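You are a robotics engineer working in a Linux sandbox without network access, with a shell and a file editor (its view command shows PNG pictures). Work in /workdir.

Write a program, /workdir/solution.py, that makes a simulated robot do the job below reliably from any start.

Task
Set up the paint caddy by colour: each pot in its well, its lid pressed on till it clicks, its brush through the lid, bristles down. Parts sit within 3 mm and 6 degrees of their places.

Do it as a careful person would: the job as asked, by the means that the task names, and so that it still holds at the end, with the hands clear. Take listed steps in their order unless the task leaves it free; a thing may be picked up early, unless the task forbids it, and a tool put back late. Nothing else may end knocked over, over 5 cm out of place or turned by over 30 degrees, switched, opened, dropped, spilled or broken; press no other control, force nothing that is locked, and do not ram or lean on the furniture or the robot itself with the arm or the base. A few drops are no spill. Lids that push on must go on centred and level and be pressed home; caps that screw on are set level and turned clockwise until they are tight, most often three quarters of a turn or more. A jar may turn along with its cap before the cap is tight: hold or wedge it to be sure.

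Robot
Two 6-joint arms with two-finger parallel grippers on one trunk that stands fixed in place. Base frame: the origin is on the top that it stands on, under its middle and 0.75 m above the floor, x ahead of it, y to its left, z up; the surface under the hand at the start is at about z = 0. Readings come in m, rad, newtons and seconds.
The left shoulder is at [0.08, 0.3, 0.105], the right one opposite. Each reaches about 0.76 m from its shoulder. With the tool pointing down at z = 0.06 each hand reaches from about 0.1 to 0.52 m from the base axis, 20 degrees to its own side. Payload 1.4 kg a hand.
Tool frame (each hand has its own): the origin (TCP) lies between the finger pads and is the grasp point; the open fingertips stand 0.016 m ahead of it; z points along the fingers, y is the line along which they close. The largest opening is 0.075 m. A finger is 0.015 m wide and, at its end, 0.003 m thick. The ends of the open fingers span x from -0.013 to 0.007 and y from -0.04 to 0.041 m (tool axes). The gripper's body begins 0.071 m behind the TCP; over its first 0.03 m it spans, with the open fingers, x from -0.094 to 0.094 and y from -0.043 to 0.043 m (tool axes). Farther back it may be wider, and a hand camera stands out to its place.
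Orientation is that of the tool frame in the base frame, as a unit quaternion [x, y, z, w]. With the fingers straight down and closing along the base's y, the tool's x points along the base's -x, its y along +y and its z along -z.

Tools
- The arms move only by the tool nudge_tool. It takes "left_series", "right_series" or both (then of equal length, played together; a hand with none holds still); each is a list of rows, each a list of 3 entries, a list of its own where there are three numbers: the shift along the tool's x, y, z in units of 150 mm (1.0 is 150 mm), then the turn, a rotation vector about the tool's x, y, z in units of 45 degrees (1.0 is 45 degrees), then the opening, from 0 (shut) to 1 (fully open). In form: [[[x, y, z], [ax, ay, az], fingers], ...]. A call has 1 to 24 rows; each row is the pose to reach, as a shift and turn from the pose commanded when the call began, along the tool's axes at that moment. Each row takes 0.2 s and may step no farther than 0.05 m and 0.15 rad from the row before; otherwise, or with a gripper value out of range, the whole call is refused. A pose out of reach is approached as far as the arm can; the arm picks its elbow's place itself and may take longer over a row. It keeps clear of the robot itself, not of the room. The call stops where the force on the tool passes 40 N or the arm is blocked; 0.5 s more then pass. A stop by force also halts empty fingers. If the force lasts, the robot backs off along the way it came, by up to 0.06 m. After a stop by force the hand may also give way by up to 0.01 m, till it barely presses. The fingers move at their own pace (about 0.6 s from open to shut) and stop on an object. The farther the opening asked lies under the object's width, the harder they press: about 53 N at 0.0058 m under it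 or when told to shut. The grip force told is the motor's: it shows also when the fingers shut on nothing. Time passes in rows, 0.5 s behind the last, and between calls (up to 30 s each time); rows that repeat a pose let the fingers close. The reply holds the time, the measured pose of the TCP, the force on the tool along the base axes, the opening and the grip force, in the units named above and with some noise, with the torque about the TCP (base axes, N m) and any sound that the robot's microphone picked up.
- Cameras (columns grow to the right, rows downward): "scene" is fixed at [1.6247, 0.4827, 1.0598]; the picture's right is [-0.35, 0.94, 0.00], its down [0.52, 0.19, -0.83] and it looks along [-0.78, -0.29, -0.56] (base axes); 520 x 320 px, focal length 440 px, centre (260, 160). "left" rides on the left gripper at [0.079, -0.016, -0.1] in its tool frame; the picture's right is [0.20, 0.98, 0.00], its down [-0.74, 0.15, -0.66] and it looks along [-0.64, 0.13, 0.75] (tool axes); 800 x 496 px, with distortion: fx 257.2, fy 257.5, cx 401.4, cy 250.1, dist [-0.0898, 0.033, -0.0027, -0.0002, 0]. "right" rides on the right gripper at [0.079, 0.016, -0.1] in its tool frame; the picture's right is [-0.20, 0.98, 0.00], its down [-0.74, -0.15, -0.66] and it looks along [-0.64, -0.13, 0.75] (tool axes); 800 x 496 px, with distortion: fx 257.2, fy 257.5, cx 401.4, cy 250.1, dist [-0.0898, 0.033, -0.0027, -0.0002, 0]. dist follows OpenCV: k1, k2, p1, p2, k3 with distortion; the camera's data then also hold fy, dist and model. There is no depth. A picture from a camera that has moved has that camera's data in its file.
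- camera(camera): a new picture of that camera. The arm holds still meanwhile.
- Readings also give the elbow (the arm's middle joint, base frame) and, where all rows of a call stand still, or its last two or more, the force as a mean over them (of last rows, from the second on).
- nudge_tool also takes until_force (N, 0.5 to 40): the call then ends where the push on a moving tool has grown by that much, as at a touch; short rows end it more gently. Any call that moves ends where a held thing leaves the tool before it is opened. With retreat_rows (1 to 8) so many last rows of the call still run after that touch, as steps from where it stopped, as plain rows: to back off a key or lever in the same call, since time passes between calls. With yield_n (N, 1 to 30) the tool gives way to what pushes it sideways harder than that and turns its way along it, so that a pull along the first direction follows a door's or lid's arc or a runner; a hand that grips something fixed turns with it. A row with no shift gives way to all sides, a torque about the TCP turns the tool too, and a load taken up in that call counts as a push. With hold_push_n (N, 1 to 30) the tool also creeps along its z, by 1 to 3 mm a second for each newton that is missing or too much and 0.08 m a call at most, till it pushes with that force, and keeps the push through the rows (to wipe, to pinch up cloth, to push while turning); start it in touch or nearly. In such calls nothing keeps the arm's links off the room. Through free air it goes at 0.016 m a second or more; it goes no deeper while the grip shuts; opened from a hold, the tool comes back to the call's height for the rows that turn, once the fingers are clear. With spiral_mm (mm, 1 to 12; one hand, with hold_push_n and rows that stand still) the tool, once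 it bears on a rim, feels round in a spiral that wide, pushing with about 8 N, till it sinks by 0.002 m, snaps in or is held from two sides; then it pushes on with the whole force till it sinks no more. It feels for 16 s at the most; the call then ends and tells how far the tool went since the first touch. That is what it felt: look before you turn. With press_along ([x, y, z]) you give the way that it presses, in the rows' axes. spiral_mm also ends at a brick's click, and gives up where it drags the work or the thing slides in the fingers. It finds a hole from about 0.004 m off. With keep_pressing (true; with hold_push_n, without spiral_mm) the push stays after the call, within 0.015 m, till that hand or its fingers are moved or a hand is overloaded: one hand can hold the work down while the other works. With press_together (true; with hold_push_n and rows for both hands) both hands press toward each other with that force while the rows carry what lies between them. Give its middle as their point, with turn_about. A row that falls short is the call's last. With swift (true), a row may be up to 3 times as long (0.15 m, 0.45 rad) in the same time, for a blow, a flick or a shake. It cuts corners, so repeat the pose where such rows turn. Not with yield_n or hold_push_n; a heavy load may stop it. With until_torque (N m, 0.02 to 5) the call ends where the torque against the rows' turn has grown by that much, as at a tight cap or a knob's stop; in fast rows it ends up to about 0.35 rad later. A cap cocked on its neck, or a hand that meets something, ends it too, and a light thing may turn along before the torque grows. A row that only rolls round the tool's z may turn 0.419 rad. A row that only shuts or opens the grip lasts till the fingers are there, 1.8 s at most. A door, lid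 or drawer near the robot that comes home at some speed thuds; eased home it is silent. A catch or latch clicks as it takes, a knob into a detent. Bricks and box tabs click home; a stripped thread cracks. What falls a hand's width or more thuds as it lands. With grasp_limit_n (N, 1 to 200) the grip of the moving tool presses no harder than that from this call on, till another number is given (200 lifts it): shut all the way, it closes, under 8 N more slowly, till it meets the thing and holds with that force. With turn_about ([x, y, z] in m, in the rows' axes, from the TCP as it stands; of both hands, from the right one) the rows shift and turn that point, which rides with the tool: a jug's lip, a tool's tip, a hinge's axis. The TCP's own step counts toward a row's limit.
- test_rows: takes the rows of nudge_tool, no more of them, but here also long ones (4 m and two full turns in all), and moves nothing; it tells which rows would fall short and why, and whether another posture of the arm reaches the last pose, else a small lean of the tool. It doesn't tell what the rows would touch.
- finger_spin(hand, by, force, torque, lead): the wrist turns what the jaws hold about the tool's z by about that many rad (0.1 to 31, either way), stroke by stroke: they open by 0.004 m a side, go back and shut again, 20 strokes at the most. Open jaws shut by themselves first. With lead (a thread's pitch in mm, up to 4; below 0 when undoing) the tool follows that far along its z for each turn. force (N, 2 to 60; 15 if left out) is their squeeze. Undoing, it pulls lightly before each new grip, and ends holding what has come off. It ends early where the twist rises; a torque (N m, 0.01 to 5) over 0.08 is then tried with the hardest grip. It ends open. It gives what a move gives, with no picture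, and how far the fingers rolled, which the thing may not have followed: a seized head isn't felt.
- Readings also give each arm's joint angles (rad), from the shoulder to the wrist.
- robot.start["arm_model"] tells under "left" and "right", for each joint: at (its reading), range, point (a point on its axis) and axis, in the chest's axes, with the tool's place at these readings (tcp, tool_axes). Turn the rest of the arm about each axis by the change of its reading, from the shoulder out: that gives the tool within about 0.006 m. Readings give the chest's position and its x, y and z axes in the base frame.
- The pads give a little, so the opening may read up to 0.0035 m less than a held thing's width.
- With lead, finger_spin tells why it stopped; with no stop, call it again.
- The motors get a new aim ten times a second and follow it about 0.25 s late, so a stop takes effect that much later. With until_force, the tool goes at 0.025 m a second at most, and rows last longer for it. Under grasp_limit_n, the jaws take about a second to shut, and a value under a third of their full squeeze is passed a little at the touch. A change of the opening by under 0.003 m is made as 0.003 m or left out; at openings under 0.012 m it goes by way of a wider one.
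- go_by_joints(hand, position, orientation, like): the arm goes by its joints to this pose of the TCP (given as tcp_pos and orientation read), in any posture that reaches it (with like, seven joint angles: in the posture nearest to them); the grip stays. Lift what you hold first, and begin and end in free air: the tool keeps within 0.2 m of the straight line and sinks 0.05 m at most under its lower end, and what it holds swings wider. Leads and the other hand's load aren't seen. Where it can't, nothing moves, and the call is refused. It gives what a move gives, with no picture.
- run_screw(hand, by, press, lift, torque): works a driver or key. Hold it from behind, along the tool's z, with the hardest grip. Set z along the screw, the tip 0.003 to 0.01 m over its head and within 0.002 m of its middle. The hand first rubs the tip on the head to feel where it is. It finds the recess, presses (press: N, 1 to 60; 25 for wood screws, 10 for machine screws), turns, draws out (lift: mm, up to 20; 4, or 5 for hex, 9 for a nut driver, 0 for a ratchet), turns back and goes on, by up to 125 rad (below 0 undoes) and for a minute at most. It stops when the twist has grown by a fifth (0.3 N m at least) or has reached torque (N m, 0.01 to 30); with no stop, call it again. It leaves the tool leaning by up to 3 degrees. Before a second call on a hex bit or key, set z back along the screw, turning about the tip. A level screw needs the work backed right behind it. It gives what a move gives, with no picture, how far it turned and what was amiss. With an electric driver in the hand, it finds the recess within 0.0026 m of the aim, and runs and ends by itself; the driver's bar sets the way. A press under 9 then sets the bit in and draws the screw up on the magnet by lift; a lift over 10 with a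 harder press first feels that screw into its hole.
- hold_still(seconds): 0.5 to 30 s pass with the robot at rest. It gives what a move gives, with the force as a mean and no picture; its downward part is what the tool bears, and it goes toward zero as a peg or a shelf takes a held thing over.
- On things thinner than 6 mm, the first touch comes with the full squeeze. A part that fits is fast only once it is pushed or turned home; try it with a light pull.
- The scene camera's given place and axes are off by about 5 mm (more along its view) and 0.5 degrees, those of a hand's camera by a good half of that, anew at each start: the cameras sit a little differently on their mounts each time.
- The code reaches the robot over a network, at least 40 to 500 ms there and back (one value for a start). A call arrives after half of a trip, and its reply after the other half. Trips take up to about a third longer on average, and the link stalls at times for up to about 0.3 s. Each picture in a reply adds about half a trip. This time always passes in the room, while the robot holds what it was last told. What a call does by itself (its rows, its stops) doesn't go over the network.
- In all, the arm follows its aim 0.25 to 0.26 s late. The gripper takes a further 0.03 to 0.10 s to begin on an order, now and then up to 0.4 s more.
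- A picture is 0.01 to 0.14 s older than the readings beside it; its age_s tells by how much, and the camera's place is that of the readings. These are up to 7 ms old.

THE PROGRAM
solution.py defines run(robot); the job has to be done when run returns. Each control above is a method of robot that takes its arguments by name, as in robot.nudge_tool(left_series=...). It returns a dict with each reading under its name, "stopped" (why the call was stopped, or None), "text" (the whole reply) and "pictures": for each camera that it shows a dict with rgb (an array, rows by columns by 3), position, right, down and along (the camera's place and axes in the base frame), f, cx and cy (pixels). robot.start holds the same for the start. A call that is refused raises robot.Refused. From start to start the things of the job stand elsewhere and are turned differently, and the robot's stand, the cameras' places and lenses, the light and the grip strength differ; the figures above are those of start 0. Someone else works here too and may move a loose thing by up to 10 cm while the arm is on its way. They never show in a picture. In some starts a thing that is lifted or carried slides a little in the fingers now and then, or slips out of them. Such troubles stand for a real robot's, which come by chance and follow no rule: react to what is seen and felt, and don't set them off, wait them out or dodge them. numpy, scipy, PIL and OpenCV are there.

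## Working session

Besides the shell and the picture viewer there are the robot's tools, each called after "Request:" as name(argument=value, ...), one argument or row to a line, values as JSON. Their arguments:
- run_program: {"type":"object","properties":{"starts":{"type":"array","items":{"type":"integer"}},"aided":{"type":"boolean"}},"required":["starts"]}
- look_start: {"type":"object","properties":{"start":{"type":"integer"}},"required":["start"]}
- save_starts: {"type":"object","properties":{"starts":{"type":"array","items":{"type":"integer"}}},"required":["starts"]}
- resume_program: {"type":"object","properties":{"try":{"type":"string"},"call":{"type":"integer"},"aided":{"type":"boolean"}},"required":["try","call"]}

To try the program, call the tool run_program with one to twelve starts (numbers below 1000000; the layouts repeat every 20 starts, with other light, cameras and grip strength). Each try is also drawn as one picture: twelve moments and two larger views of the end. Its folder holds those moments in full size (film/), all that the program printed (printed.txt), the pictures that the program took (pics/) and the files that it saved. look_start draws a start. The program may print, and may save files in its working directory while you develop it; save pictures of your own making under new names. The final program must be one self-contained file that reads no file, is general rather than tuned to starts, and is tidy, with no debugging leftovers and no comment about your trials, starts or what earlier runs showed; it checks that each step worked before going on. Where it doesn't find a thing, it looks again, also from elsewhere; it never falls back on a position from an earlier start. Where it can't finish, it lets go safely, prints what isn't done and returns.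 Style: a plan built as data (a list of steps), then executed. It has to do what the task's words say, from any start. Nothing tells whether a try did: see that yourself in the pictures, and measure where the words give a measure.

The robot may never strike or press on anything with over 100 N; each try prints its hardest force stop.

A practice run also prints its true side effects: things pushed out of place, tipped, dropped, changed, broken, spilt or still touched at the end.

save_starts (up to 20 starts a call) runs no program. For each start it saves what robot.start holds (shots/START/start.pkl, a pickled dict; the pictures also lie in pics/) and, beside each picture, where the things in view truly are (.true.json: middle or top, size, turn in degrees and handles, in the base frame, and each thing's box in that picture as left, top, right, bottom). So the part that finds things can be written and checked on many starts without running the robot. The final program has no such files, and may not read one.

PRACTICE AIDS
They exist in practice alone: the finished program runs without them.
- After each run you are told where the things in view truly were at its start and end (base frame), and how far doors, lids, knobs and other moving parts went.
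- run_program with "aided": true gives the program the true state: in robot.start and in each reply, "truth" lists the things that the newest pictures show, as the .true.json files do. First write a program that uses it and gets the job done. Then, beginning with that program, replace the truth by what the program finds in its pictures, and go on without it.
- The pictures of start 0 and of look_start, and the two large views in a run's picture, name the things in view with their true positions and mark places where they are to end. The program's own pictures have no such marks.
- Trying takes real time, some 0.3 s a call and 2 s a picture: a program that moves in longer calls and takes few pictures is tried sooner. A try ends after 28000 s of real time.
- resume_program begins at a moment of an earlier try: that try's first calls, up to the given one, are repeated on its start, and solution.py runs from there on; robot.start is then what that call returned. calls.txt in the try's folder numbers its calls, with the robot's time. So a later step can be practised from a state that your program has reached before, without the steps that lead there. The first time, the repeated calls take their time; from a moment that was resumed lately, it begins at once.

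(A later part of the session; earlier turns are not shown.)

```bash
cd /workdir; ls -la . src dev; wc -l src/*.py
```

```text
.:
total 13012
drwxr-xr-x  8 agent agent    4096 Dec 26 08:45 .
drwxr-xr-x 22 root  root     4096 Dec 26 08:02 ..
drwxr-xr-x  2 agent agent    4096 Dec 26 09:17 dev
-rw-r--r--  1 agent agent 2802277 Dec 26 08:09 m_scene0.png
-rw-r--r--  1 agent agent 3313169 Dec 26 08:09 m_scene1.png
-rw-r--r--  1 agent agent     520 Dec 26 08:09 mont.py
drwxr-xr-x  2 agent agent    4096 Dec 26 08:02 pics
drwxr-xr-x  9 agent agent    4096 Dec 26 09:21 runs
drwxr-xr-x 22 agent agent    4096 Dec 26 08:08 shots
-rw-r--r--  1 agent agent   40074 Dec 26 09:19 solution.py
drwxr-xr-x  2 agent agent    4096 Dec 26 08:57 src
drwxr-xr-x  3 agent agent    4096 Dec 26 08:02 start0
-rw-r--r--  1 agent agent 2989506 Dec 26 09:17 v.png
-rw-r--r--  1 agent agent 2399596 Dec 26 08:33 v2.png
-rw-r--r--  1 agent agent 1728722 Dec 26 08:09 z7.png

dev:
total 76
drwxr-xr-x 2 agent agent 4096 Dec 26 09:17 .
drwxr-xr-x 8 agent agent 4096 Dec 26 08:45 ..
-rw-r--r-- 1 agent agent  438 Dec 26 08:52 build.py
-rw-r--r-- 1 agent agent  937 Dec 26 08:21 cal1.py
-rw-r--r-- 1 agent agent 1217 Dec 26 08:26 cal2.pkl
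-rw-r--r-- 1 agent agent 3229 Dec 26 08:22 cal2.py
-rw-r--r-- 1 agent agent 1688 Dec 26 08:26 cal3.py
-rw-r--r-- 1 agent agent 3564 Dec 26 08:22 geo.py
-rw-r--r-- 1 agent agent 2100 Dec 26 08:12 kin.py
-rw-r--r-- 1 agent agent  398 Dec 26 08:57 lib.py
-rw-r--r-- 1 agent agent 1005 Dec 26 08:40 mount.py
-rw-r--r-- 1 agent agent 1883 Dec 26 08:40 mount2.py
-rw-r--r-- 1 agent agent 1469 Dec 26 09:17 replay.py
-rw-r--r-- 1 agent agent 2449 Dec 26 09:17 shim.py
-rw-r--r-- 1 agent agent  866 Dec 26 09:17 show.py
-rw-r--r-- 1 agent agent  842 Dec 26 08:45 t_arm.py
-rw-r--r-- 1 agent agent 1597 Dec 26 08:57 t_plan.py
-rw-r--r-- 1 agent agent 2446 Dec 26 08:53 t_shape.py
-rw-r--r-- 1 agent agent 1399 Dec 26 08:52 t_vis.py

src:
total 76
drwxr-xr-x 2 agent agent  4096 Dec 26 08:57 .
drwxr-xr-x 8 agent agent  4096 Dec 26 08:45 ..
-rw-r--r-- 1 agent agent 10966 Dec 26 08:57 a_base.py
-rw-r--r-- 1 agent agent 10510 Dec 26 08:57 b_vision.py
-rw-r--r-- 1 agent agent  9461 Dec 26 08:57 c2_table.py
-rw-r--r-- 1 agent agent 14740 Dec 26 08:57 c_arm.py
-rw-r--r-- 1 agent agent 15518 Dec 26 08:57 d_job.py
  255 src/a_base.py
  176 src/b_vision.py
  184 src/c2_table.py
  259 src/c_arm.py
  323 src/d_job.py
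 1197 total
```

```bash
cd /workdir; cat src/a_base.py src/b_vision.py
```

```text
"""Set up a paint caddy by colour: each pot in its well, its lid pressed on, its brush through the lid.

The hand cameras guide everything. The caddy's six rings serve as a target that calibrates the
arms, the parts are measured by fitting their outlines, and each part is measured again in the
fingers before it goes in. Lengths are in metres, poses are 4 x 4 matrices in the base frame.
"""
import itertools

import cv2
import numpy as np
from scipy.optimize import least_squares
from scipy.sparse.csgraph import dijkstra
from scipy.spatial.transform import Rotation

KINDS = ("pot", "lid", "brush")
COLOURS = ("red", "orange", "yellow", "green", "blue", "purple")
PLAIN, BLIND = 6, 7  # pixel labels besides the colours

# The kit. Profiles are (radius, height) from the foot up.
MAT = 0.009
CADDY_TOP = 0.037
CADDY_HALF = (0.088, 0.133, 0.0185)
WELL_PITCH = 0.088
WELLS = WELL_PITCH * np.array([(i - 0.5, j - 1, 0) for i in range(2) for j in range(3)])
SLEEVE_TOP = 0.069
PROFILES = {
    "ring": [(0.0358, 0.0)],
    "pot": [(0.024, 0.0), (0.025, 0.001), (0.025, 0.056)],
    "lid": [(0.0283, 0.0), (0.0283, 0.0153), (0.0273, 0.0163)],
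    "brush": [(0.005, 0.0), (0.0055, 0.11), (0.0051, 0.141), (0.0034, 0.15)],
    "sleeve": [(0.0105, 0.0), (0.0105, SLEEVE_TOP - MAT)],
}
SEAT = {"pot": 0.015, "lid": 0.062, "brush": 0.018}  # height of a part's foot when it is home
MOUTH = {"pot": CADDY_TOP, "lid": 0.071, "brush": 0.079}  # height of what it goes into
GRIP_HEIGHT = {"pot": 0.037, "lid": 0.0115, "brush": 0.122}
GRIP_OPENING = {"pot": 0.070, "lid": 0.075, "brush": 0.034}
BEST_TILT = {"pot": 15, "lid": 15, "brush": 28}
LIFT = 0.075
WORK_AREA = ((0.06, 0.62), (-0.66, 0.66))

# The hand, in the tool frame.
FULL_OPENING = 0.075
PINCH = np.array([0.0, 0.0, 0.010])
FINGER_EDGES = np.array([[(7, 1.6, 15.5), (7, 6.2, -10.3)], [(7, 6.2, -10.3), (7, 22.4, -47)],
                         [(-4.5, 0, 16), (-31.8, 0, -18)]]) / 1000
FINGER_HULLS = [np.array(hull) / 1000 for hull in (
    [(7, 0, 16), (7, 2, 16), (-5, 0, 17), (7, 6.5, -10), (7, 0, -10), (-27, 0, -11)],
    [(7, 0, -10), (7, 6.5, -10), (-27, 0, -11), (7, 24, -51), (7, 24, -68), (7, 0, -68), (-50, 0, -45)])]
FINGER_BALLS = np.array([
    (2, 2, 12, 4.5), (-2, 2, 5, 7), (-6, 2, -5, 10), (1, 4, -15, 6), (-16, 3, -16, 10), (-2, 7, -27, 9),
    (-24, 6, -28, 11), (-3, 11, -40, 11), (-22, 10, -40, 12), (-42, 8, -44, 11), (-4, 12, -55, 12),
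    (-25, 12, -57, 13), (-48, 12, -57, 13), (-70, 12, -60, 12), (-85, 12, -63, 9)]) / 1000
BODY_BALLS = np.array([(x, y, -85, 20) for x in (-75, -45, -12) for y in (-30, 0, 30)]
                      + [(-45, 0, z, 34) for z in (-115, -150, -185)]) / 1000

# Spreads of a turn and a shift.
LOOSE = np.repeat([0.1, 0.05], 3)
SLACK = np.repeat([0.004, 0.001], 3)
FREE = np.repeat([0.15, 0.01], 3)
STANDING = np.array([0.002, 0.002, 0.002, 0.01, 0.01, 0.001])
PINCHED = np.array([0.01, 0.1, 0.01, 0.003, 0.001, 0.003])

UP = np.array([0.0, 0.0, 1.0])


class Trouble(Exception):
    """A step did not go as meant."""


# ---------------------------------------------------------------- geometry

def unit(v):
    return v / np.maximum(np.linalg.norm(v, axis=-1, keepdims=True), 1e-12)


def dot(a, b):
    return (a * b).sum(-1)


def turn(vector):
    vector = np.asarray(vector, float)
    return Rotation.from_rotvec(vector.reshape(-1, 3)).as_matrix().reshape(vector.shape + (3,))


def pose(position=(0, 0, 0), rotation=np.eye(3)):
    position = np.asarray(position, float)
    result = np.zeros(np.broadcast_shapes(position.shape[:-1], rotation.shape[:-2]) + (4, 4))
    result[..., :3, :3], result[..., :3, 3], result[..., 3, 3] = rotation, position, 1
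    return result


def inverse(frame):
    back = np.swapaxes(frame[..., :3, :3], -1, -2)
    return pose(-dot(back, frame[..., None, :3, 3]), back)


def carry(frame, points):
    """Points (n, 3) given in a frame, or in many frames, in the base frame."""
    return points @ np.swapaxes(frame[..., :3, :3], -1, -2) + frame[..., None, :3, 3]


def moved(frame, step):
    """The frame turned by step[:3] about its origin and shifted by step[3:]."""
    return pose(frame[..., :3, 3] + step[..., 3:], turn(step[..., :3]) @ frame[..., :3, :3])


def step_to(goal, frame):
    """The step for which moved(frame, step) is the goal."""
    spin = goal[..., :3, :3] @ np.swapaxes(frame[..., :3, :3], -1, -2)
    vector = Rotation.from_matrix(spin.reshape(-1, 3, 3)).as_rotvec().reshape(spin.shape[:-1])
    return np.concatenate([vector, goal[..., :3, 3] - frame[..., :3, 3]], -1)


def raised(frame, height):
    return pose(np.multiply.outer(height, UP)) @ frame


def standing(foot, axis=UP):
    """The pose of a round thing from its foot and axis."""
    axis = np.asarray(axis, float)
    about = unit(np.cross(UP, axis) + [1e-9, 0, 0])
    return pose(foot, turn(about * np.arccos(np.clip(axis[..., 2:], -1, 1))))


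def pointing(yaw, tilt):
    """The tool pointing down, its fingers tilted away from its camera toward the heading yaw."""
    return turn(np.multiply.outer(yaw, UP)) @ turn(np.multiply.outer(tilt, [0, -1, 0])) @ np.diag([-1.0, 1, -1])


def backed(tool, distance):
    """The tool drawn back as straight up as it can go without moving across its fingers."""
    across = tool[..., :3, 1]
    return pose(unit(UP - across * across[..., 2:]) * np.asarray(distance)[..., None]) @ tool


def grip_on(kind, yaw, tilt):
    """The tool's pose in the frame of a part that it grips."""
    return pose(UP * GRIP_HEIGHT[kind], pointing(yaw, tilt)) @ pose(-PINCH)


def spots(cell, height):
    """A grid over the work area."""
    return np.stack(np.meshgrid(*(np.arange(*span, cell) for span in WORK_AREA), [height], indexing="ij"), -1)[:, :, 0]


def distance(a, b):
    return np.linalg.norm(a - b, axis=-1)


def lean(frame):
    return np.degrees(np.arccos(np.clip(frame[..., 2, 2], -1, 1)))


def size(kind):
    """Radius and height."""
    return np.max(PROFILES[kind], axis=0)


POLE = (pose((0, 0, 0.5)), (0.05, 0.05, 0.5), True)  # the robot's trunk


class Thing:
    """A round thing; its frame lies in the middle of its foot, with z along its axis."""

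    def __init__(self, kind, colour=None, frame=None):
        self.kind, self.colour, self.frame = kind, colour, frame
        self.radius, self.height = size(kind)
        self.home, self.carried, self.last_seen = False, False, None

    def __str__(self):
        return f"{self.colour} {self.kind}"

    @property
    def middle(self):
        return self.frame[:3, 3] + self.frame[:3, 2] * self.height / 2

    def solid(self):
        return pose(self.middle, self.frame[:3, :3]), (self.radius, self.radius, self.height / 2), True

    def balls(self):
        """Balls (x, y, z, radius) that fill its outside, in its own frame."""
        small = min(self.radius, 0.006)
        angles = np.linspace(0, 2 * np.pi, 12 if self.radius > small else 1, endpoint=False)
        heights = np.linspace(small, self.height - small, int(self.height / 0.014) + 1)
        ring = self.radius - small
        return np.array([(ring * np.cos(a), ring * np.sin(a), z, small) for a in angles for z in heights])


class Solids:
    """Cylinders and boxes, each given as (frame, half sizes, whether it is round)."""

    def __init__(self, solids):
        self.into = inverse(np.array([s[0] for s in solids]))
        self.half = np.array([s[1] for s in solids], float)[:, None]
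        self.round = np.array([s[2] for s in solids])[:, None]

    def distance(self, points):
        local = carry(self.into, points.reshape(-1, 3))
        over = np.abs(local) - self.half
        x = np.where(self.round, np.hypot(local[..., 0], local[..., 1]) - self.half[..., 0], over[..., 0])
        y, z = np.where(self.round, -1.0, over[..., 1]), over[..., 2]
        outside = np.sqrt(np.maximum(x, 0) ** 2 + np.maximum(y, 0) ** 2 + np.maximum(z, 0) ** 2)
        inside = np.minimum(np.maximum(np.maximum(x, y), z), 0)
        return (outside + inside).min(0).reshape(points.shape[:-1])

    def hide(self, eye, points):
        """Which of the points lie behind a solid as seen from the eye."""
        start = carry(self.into, eye[None])
        ray = carry(self.into, points) - start + 1e-12
        half = self.half + [0.002, 0.002, 0.0]
        ends = np.stack([(-half - start) / ray, (half - start) / ray])
        enter, leave = ends.min(0).max(-1), ends.max(0).min(-1)
        a, b = dot(ray[..., :2], ray[..., :2]), dot(ray[..., :2], start[..., :2])
        square = b * b - a * (dot(start[..., :2], start[..., :2]) - half[..., 0] ** 2)
        root = np.sqrt(np.maximum(square, 0))
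        enter = np.where(self.round, np.maximum(enter, (-b - root) / a), enter)
        leave = np.where(self.round, np.minimum(leave, (-b + root) / a), leave)
        return ((enter < leave) & (leave > 0) & (enter < 0.985)).any(0)


def outline(kind, frames, eye, count):
    """The outline of a round thing at each of the frames as seen from the eye.

    Gives points, their outward directions across the view, and which of them are on the outline.
    """
    profile = np.array(PROFILES[kind])
    along = np.diff(profile, axis=0)
    faces = np.vstack([(0, -1), unit(np.c_[along[:, 1], -along[:, 0]]), (0, 1)])
    seen_from = carry(inverse(frames), eye[None])
    angles = np.linspace(0, 2 * np.pi, count, endpoint=False)
    radial = np.c_[np.cos(angles), np.sin(angles), np.zeros(count)]
    points, normals, valid = [], [], []
    for i, (radius, height) in enumerate(profile):
        circle = radial * radius + UP * height
        sight = seen_from - circle
        below, above = (dot(sight, radial * face[0] + UP * face[1]) > 0 for face in faces[i:i + 2])
        normal = unit(np.cross(np.cross(UP, radial), sight))
        inner = profile[:, 1].mean() * UP - circle
        points.append(np.broadcast_to(circle, sight.shape))
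        normals.append(-normal * np.sign(dot(normal, inner))[..., None])
        valid.append(below != above)
    for start, run, face in zip(profile, along, faces[1:]):
        share = (np.arange(int(run[1] * count * 4)) + 0.5) / max(int(run[1] * count * 4), 1)
        cosine = (start[0] - face[1] * (seen_from[..., 2] - start[1]) / face[0]) / np.hypot(
            seen_from[..., 0], seen_from[..., 1])
        for side in (-1, 1):
            angle = np.arctan2(seen_from[..., 1], seen_from[..., 0]) + side * np.arccos(np.clip(cosine, -1, 1))
            out = np.stack([np.cos(angle), np.sin(angle), 0 * angle], -1)
            line = out * (start[0] + share * run[0])[:, None] + UP * (start[1] + share * run[1])[:, None]
            points.append(line)
            normals.append(np.broadcast_to(out * face[0] + UP * face[1], line.shape))
            valid.append(np.broadcast_to(np.abs(cosine) < 1, line.shape[:-1]))
    points, normals, valid = (np.concatenate(part, 1) for part in (points, normals, valid))
    return carry(frames, points), normals @ np.swapaxes(frames[:, :3, :3], 1, 2), valid


# ---------------------------------------------------------------- seeing

def colour_labels(image):
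    hue, strength, light = cv2.split(cv2.cvtColor(cv2.GaussianBlur(image, (0, 0), 0.7) / 255, cv2.COLOR_RGB2HSV))
    hue = np.where(hue > 330, hue - 360, hue)
    orange = ((hue < 26) & (strength > 0.33)) | ((hue < 33) & (strength > 0.68) & (light > 0.85))
    tests = [(hue < 9) & (strength > 0.3), (hue > 10) & orange,
             (hue > 38) & (hue < 66) & (strength > np.where(light > 0.93, 0.4, 0.55)),
             (hue > 95) & (hue < 165) & (strength > 0.2), (hue > 200) & (hue < 240) & (strength > 0.25),
             (hue > 248) & (hue < 305) & (strength > 0.18)]
    return np.select([test & (light > 0.04) for test in tests], range(6), PLAIN).astype(np.uint8)


class Fit:
    """The motion that brings a model onto the picture, and how well it then matches."""

    def __init__(self, motion, information, matched, visible, total):
        self.motion, self.information, self.matched = motion, information, matched
        self.support = matched / max(visible, 1)
        self.coverage = visible / max(total, 1)

    def good(self, support=0.7, coverage=0.35):
        return self.support >= support and self.coverage >= coverage and self.matched >= 20


class View:
    """A picture from a hand camera; eye is the camera's pose."""

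    def __init__(self, picture, eye):
        rgb = picture["rgb"].astype(np.float32)
        rows, columns = rgb.shape[:2]
        gripper = rgb[int(0.81 * rows):int(0.95 * rows), int(0.4 * columns):int(0.6 * columns)]
        grey = gripper.mean((0, 1)) * (0.96, 1, 0.975)
        self.image = rgb * (grey[1] / grey).astype(np.float32)
        self.labels = colour_labels(self.image)
        self.labels[:2] = self.labels[-2:] = self.labels[:, :2] = self.labels[:, -2:] = BLIND
        self.focal = np.array([picture["f"], picture.get("fy", picture["f"])])
        self.centre = np.array([picture["cx"], picture["cy"]])
        self.distortion = picture.get("dist", np.zeros(5))
        self.eye = eye

    def pixels(self, points, eye=None):
        eye = self.eye if eye is None else eye
        local = (points - eye[:3, 3]) @ eye[:3, :3]
        flat = np.clip(local[..., :2] / np.maximum(local[..., 2:], 1e-6), -4, 4)
        flat[local[..., 2] < 0.01] = 4
        x, y = flat[..., 0], flat[..., 1]
        k1, k2, p1, p2, k3 = self.distortion
        r = x * x + y * y
        skew = np.stack([2 * p1 * x * y + p2 * (r + 2 * x * x), p1 * (r + 2 * y * y) + 2 * p2 * x * y], -1)
        return (flat * (1 + r * (k1 + r * (k2 + r * k3)))[..., None] + skew) * self.focal + self.centre

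    def label_at(self, pixels):
        at = np.clip(np.rint(pixels), 0, np.array(self.labels.shape[::-1]) - 1).astype(int)
        return self.labels[at[..., 1], at[..., 0]]

    def cover_fingers(self, mount, opening):
        for hull, side in itertools.product(FINGER_HULLS, (-1, 1)):
            corners = self.pixels((hull + [0, opening / 2, 0]) * [1, side, 1], mount)
            shape = cv2.convexHull(np.rint(corners).astype(np.int32))
            cv2.fillConvexPoly(self.labels, shape, BLIND)
            cv2.polylines(self.labels, [shape], True, BLIND, 3)
        self.labels[int(0.75 * len(self.labels)):] = BLIND

    def edges(self, pixels, normals, colours, window):
        """How far along each normal the colour ends, whether it does, and whether that can be told."""
        offsets = np.arange(-window - 2, window + 2.01, 0.5)
        line = (pixels[:, None] + offsets[:, None] * normals[:, None]).astype(np.float32)
        values = cv2.remap(self.image, line[..., 0], line[..., 1], cv2.INTER_LINEAR)
        labels = self.label_at(line)
        own = labels == colours[:, None]
        slope = np.linalg.norm(values[:, 6:-2] - values[:, 2:-6], axis=2)
        score = slope * (own[:, :-8] & ~own[:, 8:] & (labels[:, 8:] != BLIND))
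        rows, best = np.arange(len(pixels)), np.clip(score.argmax(1), 2, slope.shape[1] - 3)
        best += np.stack([slope[rows, best + k] for k in (-1, 0, 1)]).argmax(0) - 1
        before, peak, after = (slope[rows, best + k] for k in (-1, 0, 1))
        fine = np.clip((after - before) / (2 * np.maximum(2 * peak - before - after, 1e-6)), -1, 1)
        inside, outside = labels[:, len(offsets) // 2 - 5], labels[:, len(offsets) // 2 + 5]
        telling = ((inside == colours) | (inside == PLAIN)) & (outside != colours) & (outside != BLIND)
        return offsets[4:-4][best] + 0.5 * fine, score.max(1) > 3, telling

    def align(self, things, pivot, spread, solids, windows=(10, 5, 3, 3), above=-1.0):
        """Fit the outlines of rigidly joined things, which may turn and shift by about spread in the frame pivot."""
        axes = np.kron(np.eye(2), pivot[:3, :3])
        step, prior = np.zeros(6), axes @ np.diag(spread ** -2.0) @ axes.T
        about, eye = pose(pivot[:3, 3]), self.eye[:3, 3]
        for window in windows:
            motion = moved(about, step) @ inverse(about)
            parts = [outline(t.kind, (motion @ t.frame)[None], eye, 64) for t in things]
            points, outward = (np.concatenate([part[k][part[2]] for part in parts]) for k in (0, 1))
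            colours = np.concatenate([np.full(p[2].sum(), COLOURS.index(t.colour)) for p, t in zip(parts, things)])
            points = carry(inverse(motion), points)
            total = (points[:, 2] > above).sum()
            keep = ~solids.hide(eye, points) & (points[:, 2] > above)
            points, outward, colours = points[keep], outward[keep], colours[keep]
            if len(points) < 8:
                return Fit(np.eye(4), np.zeros((6, 6)), 0, 0, 1)
            now = carry(motion, points)
            start, tangent = self.pixels(now), unit(np.cross(outward, now - eye))
            normals = unit(self.pixels(now + 1e-4 * tangent) - start)[:, ::-1] * (1, -1)
            normals *= np.sign(dot(normals, self.pixels(now + 1e-4 * outward) - start))[:, None]
            offsets, found, telling = self.edges(start, normals, colours, window)
            for _ in range(4):
                now = carry(moved(about, step) @ inverse(about), points)
                here = self.pixels(now)
                miss = offsets - dot(here - start, normals)
                slope = np.stack([dot(self.pixels(now + e) - here, normals) for e in 1e-5 * np.eye(3)], 1) / 1e-5
                jacobian = np.hstack([np.cross(now - pivot[:3, 3] - step[3:], slope), slope])
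                weight = found / (1 + (miss / (0.2 * window)) ** 2)
                information = jacobian.T @ (jacobian * weight[:, None])
                step += np.linalg.solve(information + prior, jacobian.T @ (weight * miss) - prior @ step)
        matched = found & (np.abs(miss) < 1.2)
        self.drawn = getattr(self, "drawn", []) + [(here, matched, telling | matched)]  # dbg
        return Fit(moved(about, step) @ inverse(about), information, matched.sum(), (telling | matched).sum(), total)

    def votes(self, kind, colour, frames, above=-1.0):
        """For each frame, from -1 to 1, how well the colour's pixels agree with the thing being there."""
        points, outward, valid = outline(kind, frames, self.eye[:3, 3], 16)
        valid = valid & (points[..., 2] > above)
        inside, outside = (self.label_at(self.pixels(points + d * outward)) for d in (-0.003, 0.003))
        own = COLOURS.index(colour)
        agree = (inside == own) & (outside != own) & (outside != BLIND)
        return ((agree & valid).sum(1) - ((inside == PLAIN) & valid).sum(1)) / np.maximum(valid.sum(1), 1)

    def ring_grids(self):
        """Sets of six discs, one of each colour, that lie as the wells do; the likeliest first."""
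        cell = 0.004
        grid = spots(cell, CADDY_TOP)
        labels = self.label_at(self.pixels(grid))
        radius = np.hypot(*np.mgrid[-14:15, -14:15]) * cell
        disc, rim = radius < 0.032, (radius > 0.042) & (radius < 0.054)
        kernel = (disc / disc.sum() - rim / rim.sum()).astype(np.float32)
        discs = []
        for own in range(6):
            match = cv2.filter2D((labels == own).astype(np.float32), -1, kernel, borderType=cv2.BORDER_CONSTANT)
            for _ in range(3):
                _, best, _, (column, row) = cv2.minMaxLoc(match)
                if best > 0.5:
                    discs.append((own, grid[row, column]))
                cv2.circle(match, (column, row), 12, 0, -1)
        grids = []
        for (_, a), (_, b), (_, c) in itertools.permutations(discs, 3):
            along, across = b - a, c - a
            lengths = np.linalg.norm([along, across], axis=1)
            if np.abs(lengths - WELL_PITCH).max() > 0.028 or np.cross(across, along)[2] < 0.85 * lengths.prod():
                continue
            wanted = np.array([a + i * across + j * along for i in range(2) for j in range(3)])
            misses = np.linalg.norm(wanted[:, None] - np.array([d[1] for d in discs]), axis=2)
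            chosen = [discs[k] for k in misses.argmin(1)]
            if misses.min(1).max() < 0.028 and len({d[0] for d in chosen}) == 6:
                grids.append((misses.min(1).sum(), chosen))
        return [chosen for _, chosen in sorted(grids, key=lambda g: g[0])]


def finger_mount(views, mount, opening):
    """The camera's pose on the hand, shifted till the fingers' edges lie where the pictures show them."""
    share = np.linspace(0.08, 0.92, 12)[:, None]
    points = np.concatenate([(a + share * (b - a) + [0, opening / 2, 0]) * [1, side, 1]
                             for side in (-1, 1) for a, b in FINGER_EDGES])
    runs = np.diff(views[0].pixels(points, mount).reshape(6, 12, 2)[:, ::11], axis=1)
    normals = np.repeat(unit(runs[:, 0, ::-1] * (1, -1)), 12, axis=0)
    images = [cv2.GaussianBlur(np.log(view.image + 20), (0, 0), 1.0) for view in views]
    best = np.zeros(3)
    for reach, fine in (((8, 8, 16), 1.0), ((1, 1, 2), 0.25)):
        steps = np.meshgrid(*(np.arange(-r, r + 0.01, fine * r / reach[0]) for r in reach))
        shifts = best + np.stack(steps, -1).reshape(-1, 3) / 1000 @ mount[:3, :3].T
        at = views[0].pixels(points - shifts[:, None], mount)
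        score = 0
        for image in images:
            sides = [(at + d * normals).astype(np.float32) for d in (-1, 1)]
            one, other = (cv2.remap(image, s[..., 0], s[..., 1], cv2.INTER_LINEAR) for s in sides)
            score = score + np.sqrt(np.linalg.norm(one - other, axis=2)).mean(1)
        best = shifts[np.argmax(score)]
    return pose(best) @ mount
```

```bash
cd /workdir; cat src/c_arm.py
```

```text
# ---------------------------------------------------------------- the arms

class Arm:
    """One arm: its kinematics, what has been learnt of its errors, and its moves.

    The robot reads and is commanded in poses that are off by some degrees; true(joints) is the corrected pose.
    """

    JOINTS = [0, 1, 3, 4, 5, 6]
    TRAVEL = np.array([0.4, 0.35, 0.25, 0.2, 0.2, 0.1])  # metres that a radian of each joint counts for
    # Joint offsets, sag of three joints, turn and shift of the tool, shift of the base.
    ERROR_SPREAD = np.array([0.02] + [0.04] * 5 + [0.05] * 3 + [0.01] * 3 + [0.003] * 3 + [0.002] * 3)

    def __init__(self, robot, name):
        self.robot, self.name = robot, name
        model, chest = robot.start["arm_model"][name], np.array(robot.start["chest position"])
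        self.zero, self.limits, self.points, axes = (
            np.array(model[key], float)[self.JOINTS] for key in ("at", "range", "point", "axis"))
        self.points, self.axes = self.points + chest, unit(axes)
        self.tool = pose(model["tcp"] + chest, Rotation.from_matrix(np.transpose(model["tool_axes"])).as_matrix())
        wrist = self.points[5] + self.axes[5] * dot(self.points[4] - self.points[5], self.axes[5])
        self.wrist = carry(inverse(self.tool), wrist[None])
        self.links = np.linalg.norm(np.diff(np.vstack([self.points[1:4], wrist]), axis=0), axis=1)
        self.angles_at_zero = self.angles(self.tool)
        self.signs = np.sign(np.diag(self.angles(self.chain(self.zero + 0.01 * np.eye(6))[0]) - self.angles_at_zero))
        self.side = np.sign(self.points[0, 1])
        self.errors, self.offset, self.sightings = np.zeros(len(self.ERROR_SPREAD)), np.eye(4), []
        self.held, self.in_hand, self.grip = None, None, FULL_OPENING
        self.note(robot.start)
        self.command, self.in_step = self.reading, False
        picture = robot.start["pictures"][name]
        axes = np.transpose([picture["right"], picture["down"], picture["along"]])
        self.mount = inverse(self.reading) @ pose(picture["position"], Rotation.from_matrix(axes).as_matrix())

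    def chain(self, joints):
        """The tool's pose and the joints' places."""
        frame, places = np.eye(4), []
        for k, (point, axis) in enumerate(zip(self.points, self.axes)):
            spin = turn(np.multiply.outer(joints[..., k] - self.zero[k], axis))
            frame = frame @ pose(point - spin @ point, spin)
            places.append(carry(frame, point[None])[..., 0, :])
        return frame @ self.tool, np.stack(places, -2)

    def angles(self, frames):
        """The joints' angles but for their zeros and signs; NaN out of reach."""
        wrist = carry(frames, self.wrist)[..., 0, :] - self.points[0]
        heading = np.arctan2(wrist[..., 1], wrist[..., 0])
        axes = turn(np.multiply.outer(-heading, UP)) @ frames[..., :3, :3]
        pitch = np.arctan2(axes[..., 0, 2], -axes[..., 2, 2]) - np.pi / 2
        shoulder = self.points[1] - self.points[0]
        out = np.hypot(wrist[..., 0], wrist[..., 1]) - np.hypot(*shoulder[:2]) - self.links[2] * np.cos(pitch)
        up = wrist[..., 2] - shoulder[2] - self.links[2] * np.sin(pitch)
        upper, fore = self.links[:2]
        cosine = (out ** 2 + up ** 2 - upper ** 2 - fore ** 2) / (2 * upper * fore)
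        bend = np.arccos(np.where(np.abs(cosine) < 1, cosine, np.nan))
        rise = np.arctan2(up, out) + np.arctan2(fore * np.sin(bend), upper + fore * np.cos(bend))
        hinge = np.stack([np.sin(pitch), 0 * pitch, -np.cos(pitch)], -1)
        roll = np.arctan2(dot(hinge, axes[..., 1]), dot(hinge, axes[..., 0]))
        return np.stack([heading, rise, bend, pitch - rise + bend, np.arcsin(axes[..., 1, 2]), roll], -1)

    def joints_for(self, readings):
        return self.zero + self.signs * (self.angles(readings) - self.angles_at_zero)

    def modelled(self, joints, errors):
        tool, places = self.chain(joints)
        middle = (tool[..., None, :3, 3] + places[..., 3:4, :]) / 2
        lever = np.linalg.norm(middle[..., :2] - self.points[0, :2], axis=-1) - np.linalg.norm(
            places[..., 1:4, :2] - self.points[0, :2], axis=-1)
        joints = joints + errors[:6]
        joints[..., 1:4] += errors[6:9] * lever
        return pose(errors[15:]) @ self.chain(joints)[0] @ pose(errors[12:15], turn(errors[9:12]))

    def misses(self, errors, caddy):
        """How badly these errors explain the sightings of the caddy."""
        joints, eyes, seen, weights = (np.array(part) for part in zip(*self.sightings))
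        expected = eyes @ inverse(self.modelled(joints, errors) @ self.mount) @ caddy
        return np.r_[np.ravel(weights @ step_to(expected, seen)[..., None]), errors / self.ERROR_SPREAD]

    def true(self, joints):
        return self.offset @ self.modelled(joints, self.errors)

    def solve(self, goals, margin=0.1):
        """The joints that truly bring the tool to the goals, and whether they keep clear of their limits."""
        readings, lost = goals, False
        for _ in range(4):
            joints = self.joints_for(readings)
            lost = np.isnan(joints).any(-1)
            joints = np.where(lost[..., None], self.zero, joints)
            better = readings @ inverse(self.true(joints)) @ goals
            readings = np.where(lost[..., None, None], readings, better)
        room = np.minimum(joints - self.limits[:, 0], self.limits[:, 1] - joints).min(-1)
        return joints, ~lost & (room > margin) & (self.bend(joints) > 0.15 + 2 * margin)

    def bend(self, joints):
        """How far the elbow is from straight."""
        return (joints[..., 2] - self.zero[2]) * self.signs[2] + self.angles_at_zero[2]

    def balls(self, joints, opening, loaded=True):
        """Centres and radii of balls that fill the hand with its load and, after them, the arm."""
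        camera = self.mount[:3, 3] + (0.003, 0, -0.003)
        boom = np.linspace((-0.01, 0, -0.11), camera, 7)
        balls = [(FINGER_BALLS + [0, opening / 2, 0, 0]) * [1, side, 1, 1] for side in (-1, 1)]
        balls += [BODY_BALLS, np.c_[boom, [0.009] * 6 + [0.018]]]
        if self.held and loaded:
            load = self.held.balls()
            balls.append(np.c_[carry(self.in_hand, load[:, :3]), load[:, 3]])
        balls = np.vstack(balls)
        places = self.chain(joints + self.errors[:6])[1]
        share = np.linspace(0, 1, 7)[:, None]
        links = [places[:, k, None] * (1 - share) + places[:, k + 1, None] * share for k in (1, 2)]
        centres = np.concatenate([carry(self.true(joints), balls[:, :3]), *links, places[:, 4:5]], 1)
        return centres, np.r_[balls[:, 3], [0.036] * 14, 0.04]

    def clearance(self, joints, opening, solids, floor, loaded=True):
        """The least distance from the solids, the floor and the arm's own root, for each row of joints."""
        centres, radii = self.balls(joints, opening, loaded)
        hand, root = centres[:, :-15], centres[:, -15:-8]
        own = np.linalg.norm(hand[:, :, None] - root[:, None], axis=-1).min(2) - 0.04
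        foot = np.hypot(np.linalg.norm(hand[..., :2] - self.points[0, :2], axis=-1),
                        np.maximum(hand[..., 2] - self.points[1, 2], 0)) - 0.055
        near = np.minimum(np.minimum(own, foot), hand[..., 2] - floor) - radii[:-15]
        return np.minimum(near.min(1), (solids.distance(centres) - radii).min(1))

    def note(self, reply):
        rotation = Rotation.from_quat(reply[f"{self.name}_orientation"]).as_matrix()
        self.reading = pose(reply[f"{self.name}_tcp_pos"], rotation)
        self.joints = self.joints_for(self.reading)
        if np.isnan(self.joints).any():
            self.joints = np.array(reply[f"{self.name}_joint angles"])[self.JOINTS]
        self.opening = reply[f"{self.name}_finger_gap"]
        self.force = np.array(reply[f"{self.name}_ft_force"])

    @property
    def here(self):
        return self.true(self.joints)

    def play(self, commands, still=1, **options):
        """Go through poses in the robot's own terms; gives the last reply."""
        commands = list(commands) + [commands[-1]] * still
        while commands:
            part, commands = np.array(commands[:24]), commands[24:]
            steps = step_to(inverse(self.command) @ part, np.eye(4))
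            rows = [[(s[3:] / 0.15).tolist(), (s[:3] / (np.pi / 4)).tolist(), self.grip / FULL_OPENING] for s in steps]
            reply = self.robot.nudge_tool(**{f"{self.name}_series": rows}, **options)
            self.note(reply)
            short = "out of reach" in reply["text"]
            self.command = part[-1]
            if reply["stopped"] or short or "hold_push_n" in options:
                self.command, self.in_step = self.reading, False
                break
        return reply

    def shift(self, step, pace=0.015, **options):
        """Move the command by a step, in a straight line."""
        count = int(np.ceil(max(np.linalg.norm(step[3:]) / pace, np.linalg.norm(step[:3]) / 0.08, 1e-9)))
        return self.play(moved(self.command, np.outer(np.arange(1, count + 1) / count, step)), **options)

    def slide(self, goal, **options):
        """Move straight to a true pose."""
        joints, reachable = self.solve(goal, margin=0.0)
        if not reachable:
            raise Trouble(f"the {self.name} arm can't reach")
        step = step_to(self.chain(joints)[0], self.reading)
        return self.shift(step, **options)

    def follow(self, route):
        """Go through the joint angles of a route, easing in and out at each of them."""
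        if not self.in_step:
            orientation = Rotation.from_matrix(self.reading[:3, :3]).as_quat()
            self.command, self.in_step = self.reading, True
            self.note(self.robot.go_by_joints(hand=self.name, position=self.command[:3, 3].tolist(),
                                              orientation=orientation.tolist()))
        commands = []
        for start, end in zip(route, route[1:]):
            poses = self.chain(np.linspace(start, end, 21))[0]
            steps = step_to(poses[1:], poses[:-1])
            need = max(np.linalg.norm(steps[:, 3:], axis=1).max() / 0.026,
                       np.linalg.norm(steps[:, :3], axis=1).max() / 0.08)
            share = np.linspace(0, 1, int(20 * need) + 3)[1:]
            share = share - 0.5 * np.sin(2 * np.pi * share) / (2 * np.pi)
            commands += list(self.chain(start + np.outer(share, end - start))[0])
        reply = self.play(commands, still=2)
        if reply["stopped"]:
            raise Trouble(f"the {self.name} arm was stopped: {reply['stopped']}")

    def set_grip(self, opening, **options):
        self.grip = opening
        return self.play([self.command], still=0, **options)


    def postures(self, azimuths, radii, heights, turns, tilts):
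        """The reachable ones of all such postures; angles are in degrees and count toward the other arm."""
        azimuth, radius, height, swing, tilt = np.array(list(itertools.product(azimuths, radii, heights, turns, tilts))).T
        azimuth, yaw = -self.side * np.radians([azimuth, azimuth + swing])
        places = np.c_[self.points[0, :2] + radius[:, None] * np.c_[np.cos(azimuth), np.sin(azimuth)], height]
        joints, reachable = self.solve(pose(places, pointing(yaw, np.radians(tilt))))
        return joints[reachable]

    def sees(self, joints, points):
        """Which of the points lie in the clear part of the picture, for each row of joints."""
        local = carry(inverse(self.true(joints) @ self.mount), points)
        x, y = local[..., 0] / local[..., 2], local[..., 1] / local[..., 2]
        ahead = (local[..., 2] > 0) & (np.linalg.norm(local, axis=-1) < 0.48)
        return ahead & (np.abs(x) < 1.1) & (y > -0.8) & (y < -0.15)

    def rate(self, tools, lift, opening, solids):
        """The cost of working at each of the tool poses, coming from and leaving to lift above it."""
        joints, reachable = self.solve(backed(tools[..., None, :, :], np.linspace(0, lift, 4)))
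        reachable = reachable.all(-1)
        costs, joints = np.full(reachable.shape, np.inf), joints[reachable]
        if len(joints):
            room = self.clearance(joints.reshape(-1, 6), opening, solids, MAT - 0.012, False).reshape(-1, 4).min(1)
            wrist = joints[:, 0, 4:] - self.limits[4:].mean(1)
            end = np.minimum(joints - self.limits[:, 0], self.limits[:, 1] - joints).min((1, 2))
            bend = self.bend(joints).min(1)
            strain = dot(wrist, wrist * (2.0, 0.4)) + 0.05 / end + 0.3 / bend ** 2
            costs[reachable] = np.where(room > 0.004, 0.04 / np.clip(room, 0.004, 0.02) + strain, np.inf)
        return costs

    def route(self, goal, solids, floor):
        """Joint angles to go through on a clear way to the goal."""
        def room(joints):
            return self.clearance(joints, max(self.opening, self.grip), solids, floor)

        def clear(a, b):
            length = distance(*self.true(np.array([a, b]))[:, :3, 3]) + 0.1 * np.abs(b - a).max()
            joints = np.linspace(a, b, int(length / 0.014) + 3)
            from_ends = distance(self.true(joints)[:, None, :3, 3], self.true(ends)[:, :3, 3])
            return (room(joints) > np.minimum((at_ends + 0.15 * from_ends).min(1), 0.018)).all()

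        ends = np.array([self.joints, goal])
        at_ends = np.minimum(room(ends), 0.018) - 0.003
        if clear(*ends):
            return ends
        random = np.random.default_rng(0)
        for scatter in (0.15, 0.3, 0.5):
            vias = ends[0] + np.outer(random.uniform(-0.2, 1.2, 500).clip(0, 1), ends[1] - ends[0])
            vias += scatter * random.normal(size=vias.shape) * (0.7, 1, 1, 1, 0.5, 0.5)
            vias = vias[((vias > self.limits[:, 0] + 0.1) & (vias < self.limits[:, 1] - 0.1)).all(1)]
            vias = vias[self.bend(vias) > 0.35]
            nodes = np.vstack([ends, vias[room(vias) > 0.022][:90]])
            costs = distance(nodes[:, None] * self.TRAVEL, nodes * self.TRAVEL) + 0.05
            checked = set()
            for _ in range(250):
                lengths, onward = dijkstra(costs, indices=1, return_predecessors=True)
                if np.isinf(lengths[0]):
                    break
                path = [0]
                while path[-1] != 1:
                    path.append(onward[path[-1]])
                for a, b in zip(path, path[1:]):
                    if (a, b) not in checked and not clear(nodes[a], nodes[b]):
                        costs[a, b] = costs[b, a] = 0
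                        break
                    checked.add((a, b))
                else:
                    return nodes[path]
        raise Trouble(f"no clear way for the {self.name} arm")
```

```bash
cd /workdir; cat src/c2_table.py
```

```text
# ---------------------------------------------------------------- the table

class Table:
    """What is known of the caddy and the parts, and how pictures add to it."""

    def __init__(self):
        self.caddy, self.layout, self.sleeves = None, None, {}
        self.parts = {(kind, colour): Thing(kind, colour) for kind in KINDS for colour in COLOURS}

    def rings(self, caddy, layout=None):
        return [Thing("ring", colour, caddy @ pose(well)) for colour, well in zip(layout or self.layout, WELLS)]

    def seat(self, thing):
        """Where the foot of a part belongs."""
        well = carry(self.caddy, WELLS)[self.layout.index(thing.colour)]
        return np.r_[well[:2], SEAT[thing.kind]]

    def solids(self, *without):
        solids = [POLE] if self.caddy is None else [POLE, (raised(self.caddy, -CADDY_HALF[2]), CADDY_HALF, False)]
        things = [*self.parts.values(), *self.sleeves.values()]
        return Solids(solids + [t.solid() for t in things if t.frame is not None and t not in without])

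    def spot_caddy(self, view):
        """The caddy's pose as the picture has it, found from nothing but the rings' colours."""
        for discs in view.ring_grids()[:6]:
            layout, centres = [COLOURS[d[0]] for d in discs], np.array([d[1] for d in discs])
            if self.layout not in (None, layout):
                continue
            across = centres[3:].mean(0) - centres[:3].mean(0)
            frame = pose(centres.mean(0), turn(UP * np.arctan2(across[1], across[0])))

            def misses(step):
                wells = carry(moved(frame, step), WELLS)
                return np.r_[np.ravel(view.pixels(wells) - view.pixels(centres)), 3 * step / LOOSE]

            frame = moved(frame, least_squares(misses, np.zeros(6), x_scale=LOOSE).x)
            fit = view.align(self.rings(frame, layout), frame, LOOSE, Solids([POLE]))
            dbg("spot", layout, desc(fit.motion @ frame), fit)
            if fit.good(0.7, 0.6) and lean(fit.motion @ frame) < 10:
                self.layout = layout
                return fit.motion @ frame
        return None

    def sight(self, arm, joints, view, guess):
        """Note where the picture has the caddy, as evidence of the arm's errors."""
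        solids = self.solids() if guess is self.caddy else Solids([POLE])
        fit = view.align(self.rings(guess), guess, LOOSE / 5, solids)
        dbg("sight", arm.name, fit, "off", mm(step_to(fit.motion @ guess, guess)))
        if not fit.good(0.7, 0.1):
            return False
        noise = np.linalg.inv(fit.information + np.diag(LOOSE ** -2)) + np.diag(SLACK ** 2)
        arm.sightings.append((joints, view.eye, fit.motion @ guess, np.linalg.cholesky(np.linalg.inv(noise)).T))
        return True

    def calibrate(self, arms):
        """Fit the errors of the arms and the caddy's place to all sightings."""
        def caddy(values):
            return pose((*values[:2], CADDY_TOP), turn(UP * values[2]))

        def misses(values):
            return np.concatenate([arm.misses(errors, caddy(values))
                                   for arm, errors in zip(arms, np.split(values[3:], len(arms)))])

        start = np.r_[self.caddy[:2, 3], np.arctan2(self.caddy[1, 0], self.caddy[0, 0])]
        values = least_squares(misses, np.concatenate([start] + [arm.errors for arm in arms]), x_scale=0.01).x
        self.caddy = caddy(values)
        for arm, errors in zip(arms, np.split(values[3:], len(arms))):
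            arm.errors = errors

    def anchor(self, arm, view):
        """Correct the arm's idea of its own pose by the rings in view."""
        if not self.sight(arm, arm.joints, view, self.caddy):
            return False
        arm.errors = least_squares(arm.misses, arm.errors, args=(self.caddy,), x_scale=0.01, loss="soft_l1").x
        view.eye = arm.here @ arm.mount
        fit = view.align(self.rings(self.caddy), arm.here, SLACK, self.solids(), (3, 3))
        arm.offset = inverse(fit.motion)
        view.eye = arm.here @ arm.mount
        return True

    def hidden_below(self, thing):
        """The height below which the part can't be seen where it is."""
        foot = thing.frame[:3, 3]
        if thing.kind != "brush" or lean(thing.frame) > 20:
            return -1.0
        return (MOUTH["brush"] if self.on_caddy(foot) else SLEEVE_TOP) + 0.004

    def on_caddy(self, points, margin=0.0):
        local = (points - self.caddy[:3, 3]) @ self.caddy[:3, :3]
        return (np.abs(local[..., :2]) < np.add(CADDY_HALF[:2], margin)).all(-1)

    def match(self, view, thing, frame, spread, windows=(10, 5, 3, 3)):
        """The part's pose in the picture, from a guess at it, and the fit."""
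        probe = Thing(thing.kind, thing.colour, frame)
        fit = view.align([probe], pose(probe.middle), spread, self.solids(thing), windows, self.hidden_below(probe))
        return fit.motion @ frame, fit

    def locate(self, view, thing, guess):
        """Like match, but a part that seems to stand upright on the mat is taken to."""
        frame, fit = self.match(view, thing, guess, FREE)
        if lean(frame) < 25 and frame[2, 3] < MAT + 0.02:
            foot = np.r_[Thing(thing.kind, frame=frame).middle[:2], MAT]
            upright, check = self.match(view, thing, pose(foot), STANDING, (6, 3, 3))
            if check.good() and (lean(frame) < 6 or check.matched >= 0.95 * fit.matched):
                return upright, check
        return frame, fit

    def search(self, views, thing):
        """The pose of a part that may stand anywhere beside the caddy, or None."""
        feet = spots(0.004, MAT).reshape(-1, 3)
        feet = feet[~self.on_caddy(feet, thing.radius - 0.006)]
        probes = [(0, 0, 0.11)] if thing.kind == "brush" else [(x, 0, thing.height / 2) for x in (-0.012, 0.012)]
        own = COLOURS.index(thing.colour)
        likely = np.array([(v.label_at(v.pixels(feet[:, None] + probes)) == own).any(1) for v in views])
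        views = [view for view, hits in zip(views, likely) if hits.any()]
        frames = pose(feet[likely.any(0)])
        above = SLEEVE_TOP + 0.004 if thing.kind == "brush" else -1.0
        if not views:
            return None
        votes = np.array([view.votes(thing.kind, thing.colour, frames, above) for view in views])
        score = votes.sum(0)
        for _ in range(3):
            best = score.argmax()
            foot = frames[best, :3, 3]
            worth = [votes[k, best] / distance(view.eye[:3, 3], foot) for k, view in enumerate(views)]
            if votes[:, best].max() > 0.25:
                frame, fit = self.locate(views[np.argmax(worth)], thing, frames[best])
                dbg("search", thing, mm(foot), votes[:, best], "->", desc(frame), fit)
                if fit.good(0.7, 0.45):
                    return frame
            score[distance(frames[:, :3, 3], foot) < 0.02] = -np.inf
        return None

    def track(self, view):
        """Measure the loose parts in view anew; gives those that were seen."""
        seen = []
        for thing in self.parts.values():
            if thing.home or thing.carried:
                continue
            frame = None
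            if thing.frame is not None:
                if distance(thing.middle, view.eye[:3, 3]) > 0.33:
                    continue
                frame, fit = self.locate(view, thing, thing.frame)
                if not fit.good():
                    frame = None
                    if fit.coverage < 0.45:
                        continue
                    dbg("doubt", thing, fit)
                    if fit.support < 0.4:
                        thing.frame = None
            if frame is None:
                frame = self.search([view], thing)
            if frame is not None:
                self.record(thing, frame)
                seen.append(thing)
        return seen

    def record(self, thing, frame):
        if thing.last_seen is not None and distance(Thing(thing.kind, frame=frame).middle, thing.last_seen) > 0.008: dbg("MOVED", thing, mm(thing.last_seen), "->", desc(frame))  # dbg
        thing.frame = frame
        thing.last_seen = thing.middle
        if thing.kind == "brush" and lean(frame) < 6 and not self.on_caddy(thing.middle):
            self.sleeves[thing.colour] = Thing("sleeve", frame=pose((*thing.middle[:2], MAT)))

    def measure_load(self, arm, view):
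        """Measure how the held part sits in the fingers; gives whether that worked."""
        thing, pinch = arm.held, arm.here @ pose(PINCH)
        thing.frame = arm.here @ arm.in_hand
        for again in (False, True):
            if again:
                slips = np.array([(0, a, 0, x, 0, z) for a in np.arange(-0.9, 0.91, 0.06)
                                  for x in np.arange(-12, 13, 3) / 1000 for z in np.arange(-12, 25, 3) / 1000])
                frames = pinch @ moved(np.eye(4), slips) @ inverse(pinch) @ thing.frame
                thing.frame = frames[view.votes(thing.kind, thing.colour, frames).argmax()]
            fit = view.align([thing], pinch, PINCHED, Solids([POLE]))
            dbg("load", thing, fit, "slip", mm(step_to(inverse(pinch) @ fit.motion @ thing.frame @ inverse(arm.in_hand) @ pose(PINCH), np.eye(4))))
            if fit.good(0.7, 0.25):
                thing.frame = fit.motion @ thing.frame
                arm.in_hand = inverse(arm.here) @ thing.frame
                return True
        thing.frame = arm.here @ arm.in_hand
        return False
```

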